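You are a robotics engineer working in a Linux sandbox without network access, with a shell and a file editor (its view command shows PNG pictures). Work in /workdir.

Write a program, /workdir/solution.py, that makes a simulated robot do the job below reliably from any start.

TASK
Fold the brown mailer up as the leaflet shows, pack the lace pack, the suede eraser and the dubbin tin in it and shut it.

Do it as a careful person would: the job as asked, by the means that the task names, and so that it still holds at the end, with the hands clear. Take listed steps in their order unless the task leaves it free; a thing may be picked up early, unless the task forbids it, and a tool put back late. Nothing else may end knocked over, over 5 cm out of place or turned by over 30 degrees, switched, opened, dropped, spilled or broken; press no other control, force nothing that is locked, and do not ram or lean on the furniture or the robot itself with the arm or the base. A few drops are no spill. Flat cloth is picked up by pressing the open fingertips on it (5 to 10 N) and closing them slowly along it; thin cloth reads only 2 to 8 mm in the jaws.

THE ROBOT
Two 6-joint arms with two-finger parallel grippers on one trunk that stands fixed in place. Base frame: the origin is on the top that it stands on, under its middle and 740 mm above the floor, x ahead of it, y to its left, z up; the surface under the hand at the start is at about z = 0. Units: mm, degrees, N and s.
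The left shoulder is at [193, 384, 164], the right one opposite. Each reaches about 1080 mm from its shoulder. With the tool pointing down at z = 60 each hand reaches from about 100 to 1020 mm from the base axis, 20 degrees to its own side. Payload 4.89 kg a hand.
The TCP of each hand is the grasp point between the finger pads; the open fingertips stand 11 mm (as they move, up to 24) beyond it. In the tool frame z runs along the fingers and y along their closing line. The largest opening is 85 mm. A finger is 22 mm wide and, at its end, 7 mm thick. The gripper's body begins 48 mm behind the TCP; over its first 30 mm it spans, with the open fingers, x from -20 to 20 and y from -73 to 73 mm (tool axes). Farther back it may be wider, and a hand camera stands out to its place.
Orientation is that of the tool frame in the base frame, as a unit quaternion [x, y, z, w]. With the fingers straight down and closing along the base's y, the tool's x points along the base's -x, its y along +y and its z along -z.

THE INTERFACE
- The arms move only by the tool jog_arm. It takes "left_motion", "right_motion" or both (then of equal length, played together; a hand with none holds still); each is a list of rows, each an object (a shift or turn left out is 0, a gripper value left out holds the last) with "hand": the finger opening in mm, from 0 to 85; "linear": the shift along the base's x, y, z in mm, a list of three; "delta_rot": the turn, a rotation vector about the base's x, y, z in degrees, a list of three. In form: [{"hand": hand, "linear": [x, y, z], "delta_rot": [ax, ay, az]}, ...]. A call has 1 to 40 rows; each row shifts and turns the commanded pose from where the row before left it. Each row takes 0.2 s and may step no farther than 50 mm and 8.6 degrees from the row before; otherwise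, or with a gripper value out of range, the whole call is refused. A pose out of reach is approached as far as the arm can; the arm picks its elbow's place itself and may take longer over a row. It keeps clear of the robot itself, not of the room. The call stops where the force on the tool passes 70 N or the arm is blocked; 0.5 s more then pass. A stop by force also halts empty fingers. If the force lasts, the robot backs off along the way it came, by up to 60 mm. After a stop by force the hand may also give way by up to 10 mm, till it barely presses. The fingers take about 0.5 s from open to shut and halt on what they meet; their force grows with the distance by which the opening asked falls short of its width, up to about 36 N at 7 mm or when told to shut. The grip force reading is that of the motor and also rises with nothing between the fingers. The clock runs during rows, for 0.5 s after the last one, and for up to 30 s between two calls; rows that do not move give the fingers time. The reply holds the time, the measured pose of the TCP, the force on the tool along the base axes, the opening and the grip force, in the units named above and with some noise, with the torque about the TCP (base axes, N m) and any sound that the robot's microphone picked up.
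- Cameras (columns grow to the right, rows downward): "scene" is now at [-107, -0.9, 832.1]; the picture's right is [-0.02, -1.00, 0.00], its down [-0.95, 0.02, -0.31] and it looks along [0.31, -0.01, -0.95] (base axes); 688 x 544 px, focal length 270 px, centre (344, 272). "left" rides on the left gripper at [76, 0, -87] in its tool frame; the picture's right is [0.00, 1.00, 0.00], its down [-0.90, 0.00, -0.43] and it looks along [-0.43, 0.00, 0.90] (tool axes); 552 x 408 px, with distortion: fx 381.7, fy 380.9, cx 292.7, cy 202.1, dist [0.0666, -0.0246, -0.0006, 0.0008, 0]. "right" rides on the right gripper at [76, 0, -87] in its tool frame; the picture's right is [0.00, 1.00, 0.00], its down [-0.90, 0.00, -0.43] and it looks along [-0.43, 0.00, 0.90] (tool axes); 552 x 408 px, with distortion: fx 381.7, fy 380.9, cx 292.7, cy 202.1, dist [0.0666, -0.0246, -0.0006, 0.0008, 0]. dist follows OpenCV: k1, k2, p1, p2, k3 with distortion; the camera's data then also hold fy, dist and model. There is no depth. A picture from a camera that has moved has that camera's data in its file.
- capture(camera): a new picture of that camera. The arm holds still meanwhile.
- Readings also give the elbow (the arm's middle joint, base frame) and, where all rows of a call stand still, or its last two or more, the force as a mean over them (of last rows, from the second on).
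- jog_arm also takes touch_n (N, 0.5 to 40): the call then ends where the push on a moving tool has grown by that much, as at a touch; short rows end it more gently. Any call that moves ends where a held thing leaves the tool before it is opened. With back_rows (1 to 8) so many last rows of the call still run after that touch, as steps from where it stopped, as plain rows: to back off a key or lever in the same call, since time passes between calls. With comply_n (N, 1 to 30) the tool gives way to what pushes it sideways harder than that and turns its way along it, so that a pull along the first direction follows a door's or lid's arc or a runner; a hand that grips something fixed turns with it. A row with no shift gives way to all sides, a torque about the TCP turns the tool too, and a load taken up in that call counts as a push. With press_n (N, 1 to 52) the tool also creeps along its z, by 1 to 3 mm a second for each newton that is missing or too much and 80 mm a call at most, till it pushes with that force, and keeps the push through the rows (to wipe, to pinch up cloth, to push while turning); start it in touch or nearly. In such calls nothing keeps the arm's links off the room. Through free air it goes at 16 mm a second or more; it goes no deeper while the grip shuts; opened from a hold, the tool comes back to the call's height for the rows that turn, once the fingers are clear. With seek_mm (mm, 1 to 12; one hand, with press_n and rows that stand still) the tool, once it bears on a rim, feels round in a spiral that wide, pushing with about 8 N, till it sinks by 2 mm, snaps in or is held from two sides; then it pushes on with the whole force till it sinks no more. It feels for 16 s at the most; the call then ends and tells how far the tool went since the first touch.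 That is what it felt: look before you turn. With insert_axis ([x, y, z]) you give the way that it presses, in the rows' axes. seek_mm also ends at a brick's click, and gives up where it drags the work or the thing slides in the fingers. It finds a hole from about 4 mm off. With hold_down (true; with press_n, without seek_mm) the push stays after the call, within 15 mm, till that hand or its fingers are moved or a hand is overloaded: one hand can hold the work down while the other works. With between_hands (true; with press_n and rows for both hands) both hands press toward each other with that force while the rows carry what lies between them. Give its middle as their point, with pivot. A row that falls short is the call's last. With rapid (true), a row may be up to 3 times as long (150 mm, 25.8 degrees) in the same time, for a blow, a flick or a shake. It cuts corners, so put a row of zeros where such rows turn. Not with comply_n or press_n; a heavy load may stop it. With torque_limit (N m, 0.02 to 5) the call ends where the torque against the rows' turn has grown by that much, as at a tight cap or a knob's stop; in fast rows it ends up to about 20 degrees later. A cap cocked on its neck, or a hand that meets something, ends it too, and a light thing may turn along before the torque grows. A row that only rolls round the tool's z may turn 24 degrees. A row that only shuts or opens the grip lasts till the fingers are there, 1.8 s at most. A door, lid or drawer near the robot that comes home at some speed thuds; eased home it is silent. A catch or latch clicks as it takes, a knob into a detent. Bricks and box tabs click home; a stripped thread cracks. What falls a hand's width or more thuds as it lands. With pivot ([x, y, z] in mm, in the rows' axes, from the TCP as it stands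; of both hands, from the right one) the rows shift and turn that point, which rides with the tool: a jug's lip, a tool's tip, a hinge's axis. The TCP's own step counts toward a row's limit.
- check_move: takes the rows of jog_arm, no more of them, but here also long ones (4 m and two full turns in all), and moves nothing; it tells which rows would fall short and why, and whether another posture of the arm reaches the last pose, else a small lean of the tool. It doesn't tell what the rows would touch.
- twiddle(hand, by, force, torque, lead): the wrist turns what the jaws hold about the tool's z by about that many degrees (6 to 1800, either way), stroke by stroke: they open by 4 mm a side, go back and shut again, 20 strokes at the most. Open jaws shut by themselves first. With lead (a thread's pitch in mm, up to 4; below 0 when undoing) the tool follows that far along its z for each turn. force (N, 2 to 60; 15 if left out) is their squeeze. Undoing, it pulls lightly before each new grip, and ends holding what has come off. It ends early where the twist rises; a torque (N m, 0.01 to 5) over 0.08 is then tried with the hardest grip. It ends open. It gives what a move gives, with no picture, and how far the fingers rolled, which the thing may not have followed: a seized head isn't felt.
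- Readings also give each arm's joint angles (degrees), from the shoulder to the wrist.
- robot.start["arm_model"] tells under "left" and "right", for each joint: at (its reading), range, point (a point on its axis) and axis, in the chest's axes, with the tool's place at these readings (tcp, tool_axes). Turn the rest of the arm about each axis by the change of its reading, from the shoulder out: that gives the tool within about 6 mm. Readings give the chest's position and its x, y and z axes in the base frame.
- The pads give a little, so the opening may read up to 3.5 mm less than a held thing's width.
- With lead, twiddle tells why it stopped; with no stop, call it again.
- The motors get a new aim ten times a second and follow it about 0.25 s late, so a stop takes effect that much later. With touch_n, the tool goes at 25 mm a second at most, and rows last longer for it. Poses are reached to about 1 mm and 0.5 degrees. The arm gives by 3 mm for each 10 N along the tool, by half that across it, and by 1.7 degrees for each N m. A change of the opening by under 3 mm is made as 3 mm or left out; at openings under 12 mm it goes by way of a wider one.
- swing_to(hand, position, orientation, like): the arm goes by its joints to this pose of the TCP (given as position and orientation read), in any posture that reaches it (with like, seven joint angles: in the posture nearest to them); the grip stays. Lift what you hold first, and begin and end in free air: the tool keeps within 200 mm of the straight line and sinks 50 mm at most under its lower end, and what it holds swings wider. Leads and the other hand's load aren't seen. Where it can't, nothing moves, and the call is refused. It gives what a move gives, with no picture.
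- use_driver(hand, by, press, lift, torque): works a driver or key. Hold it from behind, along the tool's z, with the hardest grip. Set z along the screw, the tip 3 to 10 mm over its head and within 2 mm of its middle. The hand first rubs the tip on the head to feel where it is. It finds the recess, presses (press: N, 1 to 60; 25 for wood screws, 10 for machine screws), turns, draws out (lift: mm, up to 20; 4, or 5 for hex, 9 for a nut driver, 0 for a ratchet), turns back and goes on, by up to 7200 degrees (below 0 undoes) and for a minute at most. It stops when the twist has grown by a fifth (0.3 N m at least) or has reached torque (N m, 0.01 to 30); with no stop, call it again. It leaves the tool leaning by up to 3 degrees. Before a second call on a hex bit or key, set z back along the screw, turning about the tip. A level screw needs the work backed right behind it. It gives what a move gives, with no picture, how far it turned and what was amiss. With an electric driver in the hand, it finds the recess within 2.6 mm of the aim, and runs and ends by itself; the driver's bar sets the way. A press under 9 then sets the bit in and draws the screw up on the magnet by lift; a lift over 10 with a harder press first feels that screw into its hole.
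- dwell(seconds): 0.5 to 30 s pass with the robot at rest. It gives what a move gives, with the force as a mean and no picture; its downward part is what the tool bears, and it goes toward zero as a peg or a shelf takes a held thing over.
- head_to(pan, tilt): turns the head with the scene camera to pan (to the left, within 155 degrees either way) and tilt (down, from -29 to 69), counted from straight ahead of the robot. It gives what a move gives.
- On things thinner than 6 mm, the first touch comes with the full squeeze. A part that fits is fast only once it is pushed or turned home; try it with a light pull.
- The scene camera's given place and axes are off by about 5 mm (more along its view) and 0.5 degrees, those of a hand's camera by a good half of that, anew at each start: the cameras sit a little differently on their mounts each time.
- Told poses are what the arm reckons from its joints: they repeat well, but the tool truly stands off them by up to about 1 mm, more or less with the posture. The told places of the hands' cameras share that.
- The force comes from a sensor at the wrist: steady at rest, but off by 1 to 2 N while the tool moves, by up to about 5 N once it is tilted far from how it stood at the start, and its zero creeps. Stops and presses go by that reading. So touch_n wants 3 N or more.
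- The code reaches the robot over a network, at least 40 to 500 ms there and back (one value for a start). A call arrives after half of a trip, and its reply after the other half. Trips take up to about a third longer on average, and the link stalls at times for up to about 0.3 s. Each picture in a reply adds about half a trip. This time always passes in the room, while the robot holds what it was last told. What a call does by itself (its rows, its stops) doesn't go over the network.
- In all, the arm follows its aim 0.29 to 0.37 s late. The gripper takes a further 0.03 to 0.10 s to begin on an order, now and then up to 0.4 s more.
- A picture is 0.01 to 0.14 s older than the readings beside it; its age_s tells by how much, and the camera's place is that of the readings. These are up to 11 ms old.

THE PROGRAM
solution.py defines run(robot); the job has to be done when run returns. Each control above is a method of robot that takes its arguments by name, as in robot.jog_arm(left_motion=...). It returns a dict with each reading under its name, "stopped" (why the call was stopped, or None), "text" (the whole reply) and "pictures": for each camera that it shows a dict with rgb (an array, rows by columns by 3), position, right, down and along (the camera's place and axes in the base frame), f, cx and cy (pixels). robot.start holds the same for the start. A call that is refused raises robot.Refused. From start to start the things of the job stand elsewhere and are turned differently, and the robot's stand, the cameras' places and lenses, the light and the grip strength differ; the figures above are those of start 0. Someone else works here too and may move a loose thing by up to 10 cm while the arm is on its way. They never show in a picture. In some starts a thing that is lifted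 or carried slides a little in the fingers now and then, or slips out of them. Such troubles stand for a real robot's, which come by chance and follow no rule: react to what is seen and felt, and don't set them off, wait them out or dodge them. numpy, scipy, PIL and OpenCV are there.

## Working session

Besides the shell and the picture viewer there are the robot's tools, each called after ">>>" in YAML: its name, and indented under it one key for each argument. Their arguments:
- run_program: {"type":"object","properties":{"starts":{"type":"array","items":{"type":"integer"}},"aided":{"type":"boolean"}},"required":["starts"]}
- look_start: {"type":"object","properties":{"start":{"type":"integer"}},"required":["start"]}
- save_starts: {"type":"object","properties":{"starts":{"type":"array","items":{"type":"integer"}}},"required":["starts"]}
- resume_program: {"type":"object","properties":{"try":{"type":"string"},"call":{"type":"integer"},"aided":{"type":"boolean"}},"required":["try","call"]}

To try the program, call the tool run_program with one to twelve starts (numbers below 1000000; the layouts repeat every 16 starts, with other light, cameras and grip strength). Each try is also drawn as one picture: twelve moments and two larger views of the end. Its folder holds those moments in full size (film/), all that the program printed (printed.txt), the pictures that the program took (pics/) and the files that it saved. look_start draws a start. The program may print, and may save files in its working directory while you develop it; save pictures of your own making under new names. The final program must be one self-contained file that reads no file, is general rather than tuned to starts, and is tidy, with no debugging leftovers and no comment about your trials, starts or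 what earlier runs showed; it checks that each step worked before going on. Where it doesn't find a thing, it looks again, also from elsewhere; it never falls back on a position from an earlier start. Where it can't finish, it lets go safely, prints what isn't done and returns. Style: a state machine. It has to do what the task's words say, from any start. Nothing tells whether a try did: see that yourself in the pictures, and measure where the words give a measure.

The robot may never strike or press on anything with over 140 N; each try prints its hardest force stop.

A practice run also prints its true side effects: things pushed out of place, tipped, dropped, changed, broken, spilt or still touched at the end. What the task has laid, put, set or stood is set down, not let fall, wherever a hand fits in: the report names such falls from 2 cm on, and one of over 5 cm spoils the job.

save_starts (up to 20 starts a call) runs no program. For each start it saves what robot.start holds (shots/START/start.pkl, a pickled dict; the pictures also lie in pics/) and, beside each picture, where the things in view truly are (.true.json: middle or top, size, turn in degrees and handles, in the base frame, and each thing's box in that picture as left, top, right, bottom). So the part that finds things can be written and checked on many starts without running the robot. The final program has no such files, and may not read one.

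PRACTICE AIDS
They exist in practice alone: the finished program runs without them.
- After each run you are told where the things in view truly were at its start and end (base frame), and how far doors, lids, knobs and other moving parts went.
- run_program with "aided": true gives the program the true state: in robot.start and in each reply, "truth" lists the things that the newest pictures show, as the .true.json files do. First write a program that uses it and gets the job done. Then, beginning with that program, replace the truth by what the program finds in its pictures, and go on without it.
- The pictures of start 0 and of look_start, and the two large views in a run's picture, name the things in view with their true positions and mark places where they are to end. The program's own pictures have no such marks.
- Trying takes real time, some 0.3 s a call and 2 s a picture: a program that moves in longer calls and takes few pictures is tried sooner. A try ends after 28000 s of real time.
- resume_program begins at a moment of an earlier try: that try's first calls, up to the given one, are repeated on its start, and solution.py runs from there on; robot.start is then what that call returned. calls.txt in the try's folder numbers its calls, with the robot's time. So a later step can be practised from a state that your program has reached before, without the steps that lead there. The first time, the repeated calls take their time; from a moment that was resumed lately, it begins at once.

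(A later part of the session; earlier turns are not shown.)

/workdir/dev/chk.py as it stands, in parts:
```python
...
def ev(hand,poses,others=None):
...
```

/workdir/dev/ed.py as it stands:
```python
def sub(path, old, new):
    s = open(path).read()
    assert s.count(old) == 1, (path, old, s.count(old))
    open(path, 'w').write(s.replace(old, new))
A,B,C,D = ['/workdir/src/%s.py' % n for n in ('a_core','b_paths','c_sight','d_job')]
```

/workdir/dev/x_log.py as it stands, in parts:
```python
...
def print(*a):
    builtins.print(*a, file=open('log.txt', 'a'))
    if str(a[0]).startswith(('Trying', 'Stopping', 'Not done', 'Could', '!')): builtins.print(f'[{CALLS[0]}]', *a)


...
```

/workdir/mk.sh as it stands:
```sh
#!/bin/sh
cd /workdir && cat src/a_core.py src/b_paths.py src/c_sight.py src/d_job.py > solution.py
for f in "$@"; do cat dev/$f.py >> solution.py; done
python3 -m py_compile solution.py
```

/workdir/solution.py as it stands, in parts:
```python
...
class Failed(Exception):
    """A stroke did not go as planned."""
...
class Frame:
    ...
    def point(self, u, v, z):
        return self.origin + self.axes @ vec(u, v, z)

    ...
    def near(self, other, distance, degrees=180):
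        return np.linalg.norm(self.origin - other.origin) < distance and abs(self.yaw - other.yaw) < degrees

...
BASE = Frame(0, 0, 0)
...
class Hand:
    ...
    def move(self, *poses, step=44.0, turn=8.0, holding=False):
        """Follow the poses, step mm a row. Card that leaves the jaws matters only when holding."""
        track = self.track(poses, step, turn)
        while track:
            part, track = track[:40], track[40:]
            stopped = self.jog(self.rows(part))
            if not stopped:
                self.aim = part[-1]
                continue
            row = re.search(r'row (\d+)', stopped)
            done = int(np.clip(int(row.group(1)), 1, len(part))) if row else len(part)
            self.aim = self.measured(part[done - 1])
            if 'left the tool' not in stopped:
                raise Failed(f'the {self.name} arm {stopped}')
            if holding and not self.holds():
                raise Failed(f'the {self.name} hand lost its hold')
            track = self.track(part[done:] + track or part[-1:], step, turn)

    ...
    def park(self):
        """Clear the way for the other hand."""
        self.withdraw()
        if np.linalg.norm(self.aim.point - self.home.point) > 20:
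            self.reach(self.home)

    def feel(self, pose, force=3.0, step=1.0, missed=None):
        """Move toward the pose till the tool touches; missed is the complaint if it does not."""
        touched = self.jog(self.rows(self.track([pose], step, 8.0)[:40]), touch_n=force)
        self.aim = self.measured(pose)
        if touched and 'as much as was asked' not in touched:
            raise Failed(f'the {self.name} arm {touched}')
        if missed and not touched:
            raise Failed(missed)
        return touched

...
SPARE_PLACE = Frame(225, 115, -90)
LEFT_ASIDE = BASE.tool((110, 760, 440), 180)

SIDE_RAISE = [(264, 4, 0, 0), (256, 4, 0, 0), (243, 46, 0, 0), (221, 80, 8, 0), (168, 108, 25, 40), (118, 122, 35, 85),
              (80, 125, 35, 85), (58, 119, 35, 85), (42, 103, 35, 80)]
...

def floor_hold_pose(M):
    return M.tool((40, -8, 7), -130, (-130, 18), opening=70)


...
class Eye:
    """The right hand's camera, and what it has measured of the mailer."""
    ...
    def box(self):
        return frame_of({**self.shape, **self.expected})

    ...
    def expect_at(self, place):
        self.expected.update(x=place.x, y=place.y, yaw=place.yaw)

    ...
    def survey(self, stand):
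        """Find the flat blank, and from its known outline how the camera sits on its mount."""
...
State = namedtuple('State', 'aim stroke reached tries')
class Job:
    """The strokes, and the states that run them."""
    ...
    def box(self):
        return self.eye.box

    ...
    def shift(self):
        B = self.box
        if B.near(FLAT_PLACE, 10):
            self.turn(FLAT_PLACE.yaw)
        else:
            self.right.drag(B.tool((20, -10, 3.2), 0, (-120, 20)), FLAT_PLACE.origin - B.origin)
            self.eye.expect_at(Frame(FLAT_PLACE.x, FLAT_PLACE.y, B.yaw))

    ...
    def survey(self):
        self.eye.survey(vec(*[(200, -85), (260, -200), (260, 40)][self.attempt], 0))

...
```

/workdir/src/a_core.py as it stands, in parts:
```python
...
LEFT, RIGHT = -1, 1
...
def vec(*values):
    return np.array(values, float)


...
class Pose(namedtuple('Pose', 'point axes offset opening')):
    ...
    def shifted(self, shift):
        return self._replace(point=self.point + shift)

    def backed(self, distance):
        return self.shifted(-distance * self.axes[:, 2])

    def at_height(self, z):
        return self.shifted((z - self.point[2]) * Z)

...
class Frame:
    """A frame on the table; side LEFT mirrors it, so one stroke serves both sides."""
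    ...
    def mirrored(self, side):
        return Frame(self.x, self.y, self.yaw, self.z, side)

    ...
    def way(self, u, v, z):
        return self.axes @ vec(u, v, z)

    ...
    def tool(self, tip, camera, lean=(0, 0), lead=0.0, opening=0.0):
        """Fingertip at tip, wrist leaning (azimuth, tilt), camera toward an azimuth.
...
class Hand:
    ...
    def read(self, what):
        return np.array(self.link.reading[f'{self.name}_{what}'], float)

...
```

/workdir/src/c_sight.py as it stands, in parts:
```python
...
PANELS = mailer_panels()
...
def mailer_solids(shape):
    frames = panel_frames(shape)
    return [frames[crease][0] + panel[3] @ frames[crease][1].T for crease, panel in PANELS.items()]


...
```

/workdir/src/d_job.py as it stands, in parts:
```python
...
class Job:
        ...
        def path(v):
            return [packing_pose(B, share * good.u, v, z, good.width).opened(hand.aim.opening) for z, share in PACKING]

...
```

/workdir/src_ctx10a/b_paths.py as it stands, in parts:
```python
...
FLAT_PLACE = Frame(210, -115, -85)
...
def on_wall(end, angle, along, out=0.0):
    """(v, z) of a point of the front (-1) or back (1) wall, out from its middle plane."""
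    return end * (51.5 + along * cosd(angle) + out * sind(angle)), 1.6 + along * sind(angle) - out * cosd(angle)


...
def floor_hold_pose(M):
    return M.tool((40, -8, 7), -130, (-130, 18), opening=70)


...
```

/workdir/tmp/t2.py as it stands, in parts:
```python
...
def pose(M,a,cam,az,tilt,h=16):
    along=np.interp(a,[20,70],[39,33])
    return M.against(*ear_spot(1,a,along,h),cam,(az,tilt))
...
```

```bash
cd /workdir; cat > dev/t22.py <<'E'
exec(open('/workdir/dev/chk.py').read())
import itertools
for x,y,yaw in itertools.product((100,178),(-155,-80,-5),(-131,-92,-53)):
    B=Frame(x,y,yaw); M=B.mirrored(LEFT)
    # blank must not overlap the post (r45) or the right base (r75)
    hold=floor_hold_pose(B)
    v,z=on_wall(1,0,196.5); start=vec(72,v,1)
    top=np.interp(yaw,[-122,-105,-94],[72,86,104])
    arcs=[M.tool(start+vec(0,*(vec(*on_wall(1,a,193.5,1.3))-on_wall(1,0,193.5,1.3))),0,(0,np.interp(a,[15,60],[0,14])),lead=-11) for a in np.linspace(0,top,6)]
    drag=B.tool((20,-10,3.2),0,(-120,20)); drag2=drag.shifted(1.25*(FLAT_PLACE.origin-B.origin))
    print(x,y,yaw,'| hold',ev('right',[hold,hold.at_height(290)]),'| arc',ev('left',arcs,hold),'| drag',ev('right',[drag,drag2,drag.at_height(290)]))
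E
python3 dev/t22.py; python3 - <<'E'
import sys; sys.path.insert(0,'/workdir/dev')
exec(open('/workdir/dev/chk.py').read())
print('known layouts')
for (x,y),yaw,_,_ in geo.LAY:
    B=Frame(x,y,yaw); M=B.mirrored(LEFT); hold=floor_hold_pose(B)
    v,z=on_wall(1,0,196.5); start=vec(72,v,1)
    top=np.interp(yaw,[-122,-105,-94],[72,86,104])
    arcs=[M.tool(start+vec(0,*(vec(*on_wall(1,a,193.5,1.3))-on_wall(1,0,193.5,1.3))),0,(0,np.interp(a,[15,60],[0,14])),lead=-11) for a in np.linspace(0,top,6)]
    drag=B.tool((20,-10,3.2),0,(-120,20)); drag2=drag.shifted(1.25*(FLAT_PLACE.origin-B.origin))
    print(x,y,yaw,'| hold',ev('right',[hold,hold.at_height(290)]),'| arc',ev('left',arcs,hold),'| drag',ev('right',[drag,drag2,drag.at_height(290)]))
E
```

```text
100 -155 -131 | hold el148 s83 lf310 p20 | arc el97 s82 lf66 p125 o56 | drag el145 s81 lf195 p46
100 -155 -92 | hold el155 s54 lf306 p52 | arc el120 s83 lf65 p67 o37 | drag el153 s68 lf195 p68
100 -155 -53 | hold el164 s-2 lf300 p100 | arc el137 s84 lf139 p-16 o37 | drag el164 s-0 lf184 p98
100 -80 -131 | hold el138 s84 lf310 p-11 | arc el108 s82 lf73 p148 o42 | drag el138 s81 lf195 p-20
100 -80 -92 | hold el145 s81 lf306 p-17 | arc el129 s83 lf61 p57 o37 | drag el148 s69 lf195 p-2
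100 -80 -53 | hold el153 s69 lf304 p40 | arc el147 s84 lf147 p7 o37 | drag el158 s39 lf184 p32
100 -5 -131 | hold el126 s84 lf303 p-38 | arc el117 s82 lf73 p172 o32 | drag el141 s80 lf195 p-17
100 -5 -92 | hold el133 s81 lf301 p-30 | arc el137 s83 lf53 p97 o37 | drag el151 s69 lf195 p-45
100 -5 -53 | hold el141 s80 lf298 p-23 | arc el155 s57 lf149 p24 o37 | drag el161 s21 lf184 p-35
178 -155 -131 | hold el148 s82 lf234 p70 | arc el91 s82 lf1 p145 o96 | drag el145 s81 lf212 p88
178 -155 -92 | hold el156 s51 lf229 p80 | arc el118 s83 lf-2 p137 o37 | drag el154 s61 lf213 p97
178 -155 -53 | hold el164 s0 lf224 p134 | arc el131 s84 lf76 p59 o37 | drag el165 s-6 lf204 p113
178 -80 -131 | hold el137 s83 lf234 p50 | arc el101 s82 lf5 p166 o75 | drag el139 s81 lf212 p51
178 -80 -92 | hold el145 s80 lf229 p27 | arc el127 s83 lf-2 p131 o37 | drag el149 s70 lf213 p53
178 -80 -53 | hold el152 s72 lf226 p70 | arc el139 s84 lf84 p78 o37 | drag el159 s33 lf204 p67
178 -5 -131 | hold el125 s83 lf229 p10 | arc el110 s82 lf5 p186 o54 | drag el142 s81 lf212 p13
178 -5 -92 | hold el133 s80 lf225 p18 | arc el134 s82 lf-2 p152 o37 | drag el152 s69 lf213 p29
178 -5 -53 | hold el141 s81 lf221 p19 | arc el147 s84 lf82 p85 o37 | drag el161 s15 lf204 p37
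known layouts
152 -126 -92 | hold el152 s76 lf254 p42 | arc el123 s83 lf20 p106 o37 | drag el150 s70 lf207 p65
160 -94 -93 | hold el147 s80 lf247 p24 | arc el126 s83 lf12 p114 o37 | drag el148 s70 lf209 p50
153 -85 -69 | hold el151 s80 lf252 p36 | arc el131 s84 lf50 p69 o37 | drag el155 s59 lf204 p43
162 -84 -58 | hold el153 s71 lf242 p57 | arc el137 s84 lf82 p66 o37 | drag el157 s42 lf202 p55
137 -126 -79 | hold el155 s58 lf269 p51 | arc el124 s84 lf51 p73 o37 | drag el153 s67 lf203 p62
149 -125 -92 | hold el152 s77 lf257 p40 | arc el123 s83 lf23 p103 o37 | drag el150 s70 lf206 p63
167 -70 -126 | hold el136 s83 lf244 p33 | arc el106 s82 lf9 p174 o83 | drag el140 s80 lf209 p35
109 -130 -95 | hold el151 s78 lf297 p25 | arc el123 s83 lf55 p76 o38 | drag el149 s71 lf197 p45
174 -50 -82 | hold el142 s80 lf233 p14 | arc el131 s83 lf5 p115 o37 | drag el153 s69 lf213 p38
150 -106 -107 | hold el146 s81 lf258 p19 | arc el116 s82 lf14 p185 o73 | drag el144 s79 lf205 p45
101 -147 -99 | hold el153 s70 lf305 p34 | arc el119 s83 lf58 p101 o48 | drag el150 s74 lf195 p52
130 -126 -83 | hold el154 s64 lf276 p43 | arc el124 s83 lf51 p71 o37 | drag el152 s69 lf203 p57
170 -10 -122 | hold el128 s83 lf237 p14 | arc el115 s82 lf1 p193 o84 | drag el143 s80 lf210 p25
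145 -105 -70 | hold el153 s65 lf260 p48 | arc el129 s84 lf56 p65 o37 | drag el154 s65 lf202 p54
147 -128 -128 | hold el145 s83 lf263 p30 | arc el99 s82 lf29 p153 o82 | drag el142 s81 lf205 p48
165 -76 -104 | hold el142 s81 lf243 p12 | arc el120 s82 lf2 p186 o65 | drag el146 s78 lf209 p37
```

```bash
cd /workdir; cat > dev/t23.py <<'E'
exec(open('/workdir/dev/chk.py').read())
exec(open('/workdir/src/c_sight.py').read())
import itertools
def gap(x,y,yaw,c):
    s=dict.fromkeys(PANELS,0.); s.update(x=x,y=y,yaw=yaw)
    return min(-cv2.pointPolygonTest(cv2.convexHull(np.float32(p[:,:2])),c,True) for p in mailer_solids(s))
def ext(x,y,yaw):
    s=dict.fromkeys(PANELS,0.); s.update(x=x,y=y,yaw=yaw); P=np.vstack(mailer_solids(s)); return P.min(0)[:2].round(),P.max(0)[:2].round()
for (x,y),yaw,_,_ in geo.LAY: print(x,y,yaw,'post',round(gap(x,y,yaw,(0,0))),'rbase',round(gap(x,y,yaw,(60,-420))),*ext(x,y,yaw))
for x,y,yaw in itertools.product((130,165),(-110,-130,-150),(-54,-62,-70)):
    B=Frame(x,y,yaw); hold=floor_hold_pose(B); drag=B.tool((20,-10,3.2),0,(-120,20))
    print(x,y,yaw,'post',round(gap(x,y,yaw,(0,0))),'rbase',round(gap(x,y,yaw,(60,-420))),*ext(x,y,yaw),'| hold',ev('right',[hold]),ev('right',[hold.at_height(290)]),'| drag',ev('right',[drag]),ev('right',[drag.at_height(290)]))
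E
python3 dev/t23.py
```

```text
152 -126 -92 post 32 rbase 63 [  22. -372.] [449. 120.]
160 -94 -93 post 38 rbase 94 [  28. -341.] [457. 153.]
153 -85 -69 post 2 rbase 164 [  -4. -330.] [447. 160.]
162 -84 -58 post 25 rbase 181 [  -7. -316.] [442. 148.]
137 -126 -79 post 18 rbase 90 [  -7. -375.] [436. 123.]
149 -125 -92 post 29 rbase 62 [  19. -371.] [446. 121.]
167 -70 -126 post 49 rbase 125 [ -14. -301.] [439. 155.]
109 -130 -95 post 0 rbase 49 [ -26. -378.] [407. 118.]
174 -50 -82 post 38 rbase 159 [  34. -299.] [473. 199.]
150 -106 -107 post 47 rbase 82 [  -2. -353.] [447. 141.]
101 -147 -99 post 8 rbase 32 [ -41. -396.] [400. 102.]
130 -126 -83 post 9 rbase 70 [  -8. -374.] [429. 122.]
170 -10 -122 post 22 rbase 179 [   1. -242.] [450. 222.]
145 -105 -70 post 16 rbase 143 [ -11. -351.] [440. 141.]
147 -128 -128 post 68 rbase 76 [ -40. -362.] [415.  93.]
165 -76 -104 post 51 rbase 115 [  16. -324.] [463. 172.]
130 -110 -54 post -1 rbase 148 [ -51. -335.] [402. 121.] | hold el157 s41 lf274 p75 el124 s81 lf394 p119 | drag el157 s40 lf289 p68 el124 s73 lf408 p128
130 -110 -62 post 10 rbase 144 [ -32. -348.] [416. 128.] | hold el156 s50 lf275 p62 el123 s81 lf394 p107 | drag el155 s53 lf291 p60 el122 s69 lf411 p124
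130 -110 -70 post 16 rbase 127 [ -26. -356.] [425. 136.] | hold el154 s61 lf275 p48 el121 s80 lf394 p95 | drag el153 s67 lf292 p52 el120 s67 lf415 p115
130 -130 -54 post -11 rbase 130 [ -51. -355.] [402. 101.] | hold el160 s21 lf274 p95 el125 s81 lf394 p136 | drag el161 s21 lf289 p86 el125 s75 lf408 p141
130 -130 -62 post 5 rbase 125 [ -32. -368.] [416. 108.] | hold el159 s32 lf275 p81 el124 s81 lf394 p123 | drag el158 s34 lf291 p79 el124 s70 lf411 p136
130 -130 -70 post 24 rbase 119 [ -26. -376.] [425. 116.] | hold el157 s42 lf275 p67 el123 s80 lf394 p111 | drag el156 s48 lf292 p71 el122 s67 lf415 p129
130 -150 -54 post -27 rbase 112 [ -51. -375.] [402.  81.] | hold el163 s2 lf273 p111 el127 s81 lf392 p154 | drag el164 s1 lf287 p104 el126 s77 lf408 p156
130 -150 -62 post -4 rbase 106 [ -32. -388.] [416.  88.] | hold el162 s12 lf275 p100 el125 s81 lf394 p140 | drag el161 s15 lf291 p98 el125 s70 lf411 p150
130 -150 -70 post 22 rbase 108 [ -26. -396.] [425.  96.] | hold el160 s24 lf275 p86 el124 s80 lf394 p128 | drag el159 s30 lf292 p90 el123 s68 lf415 p144
165 -110 -54 post 20 rbase 162 [ -16. -335.] [437. 121.] | hold el157 s43 lf239 p87 el124 s82 lf365 p141 | drag el158 s40 lf255 p82 el124 s79 lf379 p156
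165 -110 -62 post 42 rbase 156 [   3. -348.] [451. 128.] | hold el156 s52 lf240 p74 el123 s81 lf365 p129 | drag el156 s52 lf257 p75 el123 s72 lf383 p152
165 -110 -70 post 28 rbase 154 [   9. -356.] [460. 136.] | hold el154 s62 lf240 p62 el121 s80 lf366 p119 | drag el153 s65 lf260 p69 el121 s68 lf386 p142
165 -130 -54 post 9 rbase 144 [ -16. -355.] [437. 101.] | hold el160 s24 lf239 p105 el126 s82 lf365 p156 | drag el161 s20 lf255 p100 el126 s81 lf379 p167
165 -130 -62 post 36 rbase 138 [   3. -368.] [451. 108.] | hold el159 s33 lf240 p91 el124 s81 lf365 p144 | drag el159 s33 lf257 p92 el124 s73 lf383 p163
165 -130 -70 post 47 rbase 135 [   9. -376.] [460. 116.] | hold el157 s43 lf240 p79 el123 s80 lf366 p133 | drag el157 s46 lf260 p86 el123 s69 lf386 p154
165 -150 -54 post -2 rbase 127 [ -16. -375.] [437.  81.] | hold el163 s4 lf239 p123 el127 s82 lf365 p172 | drag el164 s-0 lf255 p118 el127 s82 lf379 p180
165 -150 -62 post 28 rbase 121 [   3. -388.] [451.  88.] | hold el162 s14 lf240 p110 el126 s81 lf365 p159 | drag el162 s13 lf257 p110 el126 s75 lf383 p175
165 -150 -70 post 56 rbase 116 [   9. -396.] [460.  96.] | hold el160 s24 lf240 p97 el125 s81 lf366 p148 | drag el160 s27 lf260 p103 el124 s70 lf386 p167
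```

```bash
cd /workdir; cat > dev/t24.py <<'E'
exec(open('/workdir/dev/chk.py').read())
import itertools
def dist(p): return round(np.hypot(*(p.backed(266).point-vec(60,-420,0))[:2]))
def sh(M,p,D): return p.shifted(M.way(min(dist(p)-D,0),0,0))
cases=[(x,y,yaw) for (x,y),yaw,_,_ in geo.LAY if dist(floor_hold_pose(Frame(x,y,yaw)))<300]+list(itertools.product((130,165),(-110,-130,-150),(-54,-62,-70)))
for x,y,yaw in cases:
    B=Frame(x,y,yaw); M=B.mirrored(LEFT); hold=floor_hold_pose(B); drag=B.tool((20,-10,3.2),0,(-120,20))
    h2,d2=sh(B,hold,275),sh(B,drag,275)
    v,z=on_wall(1,0,196.5); start=vec(72,v,1); top=104
    arcs=[M.tool(start+vec(0,*(vec(*on_wall(1,a,193.5,1.3))-on_wall(1,0,193.5,1.3))),0,(0,np.interp(a,[15,60],[0,14])),lead=-11) for a in np.linspace(0,top,6)]
    print(x,y,yaw,'| hold',dist(hold),ev('right',[hold]),'->',ev('right',[h2]),ev('left',arcs,h2),'| drag',dist(drag),ev('right',[drag]),'->',ev('right',[d2]))
E
python3 dev/t24.py
```

```text
137 -126 -79 | hold 293 el155 s58 lf269 p51 -> el155 s58 lf269 p51 el124 s84 lf51 p73 o37 | drag 302 el153 s67 lf288 p62 -> el153 s67 lf288 p62
101 -147 -99 | hold 298 el153 s70 lf305 p34 -> el153 s70 lf305 p34 el121 s83 lf58 p74 o37 | drag 315 el150 s80 lf322 p52 -> el150 s80 lf322 p52
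130 -126 -83 | hold 298 el154 s64 lf276 p43 -> el154 s64 lf276 p43 el124 s83 lf51 p71 o37 | drag 309 el152 s73 lf296 p57 -> el152 s73 lf296 p57
130 -110 -54 | hold 279 el157 s41 lf274 p75 -> el157 s41 lf274 p75 el140 s84 lf117 p34 o37 | drag 279 el157 s40 lf289 p68 -> el157 s40 lf289 p68
130 -110 -62 | hold 288 el156 s50 lf275 p62 -> el156 s50 lf275 p62 el134 s84 lf88 p48 o37 | drag 292 el155 s53 lf291 p60 -> el155 s53 lf291 p60
130 -110 -70 | hold 298 el154 s61 lf275 p48 -> el154 s61 lf275 p48 el129 s84 lf68 p53 o37 | drag 304 el153 s67 lf292 p52 -> el153 s67 lf292 p52
130 -130 -54 | hold 259 el160 s21 lf274 p95 -> el158 s34 lf284 p80 el137 s84 lf113 p23 o22 | drag 259 el161 s21 lf289 p86 -> el158 s34 lf298 p71
130 -130 -62 | hold 268 el159 s32 lf275 p81 -> el158 s38 lf278 p74 el132 s84 lf87 p49 o30 | drag 272 el158 s34 lf291 p79 -> el158 s37 lf292 p76
130 -130 -70 | hold 278 el157 s42 lf275 p67 -> el157 s42 lf275 p67 el127 s84 lf70 p61 o37 | drag 284 el156 s48 lf292 p71 -> el156 s48 lf292 p71
130 -150 -54 | hold 239 el163 s2 lf273 p111 -> el159 s31 lf296 p76 el135 s84 lf111 p16 o3 | drag 239 el164 s1 lf287 p104 -> el159 s32 lf309 p70
130 -150 -62 | hold 248 el162 s12 lf275 p100 -> el158 s36 lf287 p75 el129 s84 lf89 p42 o11 | drag 252 el161 s15 lf291 p98 -> el158 s36 lf301 p76
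130 -150 -70 | hold 258 el160 s24 lf275 p86 -> el158 s39 lf281 p70 el125 s84 lf73 p68 o21 | drag 265 el159 s30 lf292 p90 -> el158 s39 lf296 p80
165 -110 -54 | hold 282 el157 s43 lf239 p87 -> el157 s43 lf239 p87 el137 s84 lf87 p62 o37 | drag 279 el158 s40 lf255 p82 -> el158 s40 lf255 p82
165 -110 -62 | hold 290 el156 s52 lf240 p74 -> el156 s52 lf240 p74 el131 s84 lf59 p79 o37 | drag 291 el156 s52 lf257 p75 -> el156 s52 lf257 p75
165 -110 -70 | hold 300 el154 s62 lf240 p62 -> el154 s62 lf240 p62 el127 s84 lf40 p85 o37 | drag 304 el153 s65 lf260 p69 -> el153 s65 lf260 p69
165 -130 -54 | hold 262 el160 s24 lf239 p105 -> el159 s33 lf247 p92 el134 s84 lf84 p54 o24 | drag 259 el161 s20 lf255 p100 -> el159 s33 lf264 p84
165 -130 -62 | hold 270 el159 s33 lf240 p91 -> el158 s37 lf242 p87 el129 s84 lf59 p80 o32 | drag 271 el159 s33 lf257 p92 -> el158 s36 lf259 p88
165 -130 -70 | hold 280 el157 s43 lf240 p79 -> el157 s43 lf240 p79 el125 s84 lf42 p91 o37 | drag 284 el157 s46 lf260 p86 -> el157 s46 lf260 p86
165 -150 -54 | hold 242 el163 s4 lf239 p123 -> el159 s28 lf259 p92 el132 s84 lf83 p50 o6 | drag 239 el164 s-0 lf255 p118 -> el159 s29 lf276 p83
165 -150 -62 | hold 251 el162 s14 lf240 p110 -> el159 s33 lf251 p86 el126 s84 lf61 p74 o14 | drag 251 el162 s13 lf257 p110 -> el158 s34 lf268 p86
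165 -150 -70 | hold 260 el160 s24 lf240 p97 -> el158 s37 lf246 p82 el123 s84 lf45 p100 o23 | drag 264 el160 s27 lf260 p103 -> el158 s37 lf263 p92
```

```bash
cd /workdir; python3 - <<'E'
exec(open('/workdir/dev/ed.py').read())
sub(B,'''LEFT_ASIDE = BASE.tool((110, 760, 440), 180)
''','''LEFT_ASIDE = BASE.tool((110, 760, 440), 180)
RIGHT_ARM_BASE = vec(60, -420)
''')
sub(B,'''def floor_hold_pose(M):
    return M.tool((40, -8, 7), -130, (-130, 18), opening=70)
''','''def within_reach(M, pose):
    """The right hand's pose, shifted to the mailer's left where the wrist would be too near the arm's base."""
    room = np.linalg.norm(pose.backed(266).point[:2] - RIGHT_ARM_BASE)
    return pose.shifted(M.way(min(room - 275, 0), 0, 0))


def floor_hold_pose(M):
    return within_reach(M, M.tool((40, -8, 7), -130, (-130, 18), opening=70))


def floor_drag_pose(M):
    return within_reach(M, M.tool((20, -10, 3.2), 0, (-120, 20)))
''')
sub(D,"self.right.drag(B.tool((20, -10, 3.2), 0, (-120, 20)), FLAT_PLACE.origin - B.origin)","self.right.drag(floor_drag_pose(B), FLAT_PLACE.origin - B.origin)")
s=open(A).read()
s=s.replace("raise Failed(f'the {self.name} arm {stopped}')","raise Failed(f'a move {stopped}')").replace("raise Failed(f'the {self.name} arm {touched}')","raise Failed(f'a move {touched}')")
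open(A,'w').write(s)
E
cat > dev/y3.py <<'E'


PLANS = {3: {'to': (160, -147), ERASER: 0.65}, 13: {'to': (135, -150), TIN: 0.55}, 2: {'to': (165, -150), TIN: 0.6},
         14: {'to': (112, -150), TIN: 0.5}, 6: {'to': (128, -115), ERASER: 0.55}, 12: {ERASER: 0.62}, 15: {LACE: 0.58, TIN: 'lift'}, 4: {TIN: 0.75, LACE: 'lift'}}
_phases = Job.phases
def phases(self):
    P = _phases(self); to = PLAN.pop('to', None)
    if not to: return P
    goal = Frame(*to, 0)
    def go():
        B = self.box; self.right.drag(B.tool((-12, 0, 3.2), 0, (-150, 12)), .9 * (goal.origin - B.origin)); self.eye.expect_at(Frame(*to, B.yaw))
    def anew():
        print('! blank now', SEEN['brown mailer']['centre'], SEEN['brown mailer']['yaw']); self.right.park()
        self.eye = Eye(self.right); self.again = True; self.survey()
    return P[:1] + [[State('DEV move', go, lambda: self.box.near(goal, 8) or self.attempts['DEV move'] > 3, 5)], [State('find again', anew, lambda: hasattr(self, 'again') and self.eye.found, 3)]] + P[1:]
Job.phases = phases
E
./mk.sh x_log x_sab y3
```

```text
(no output)
```

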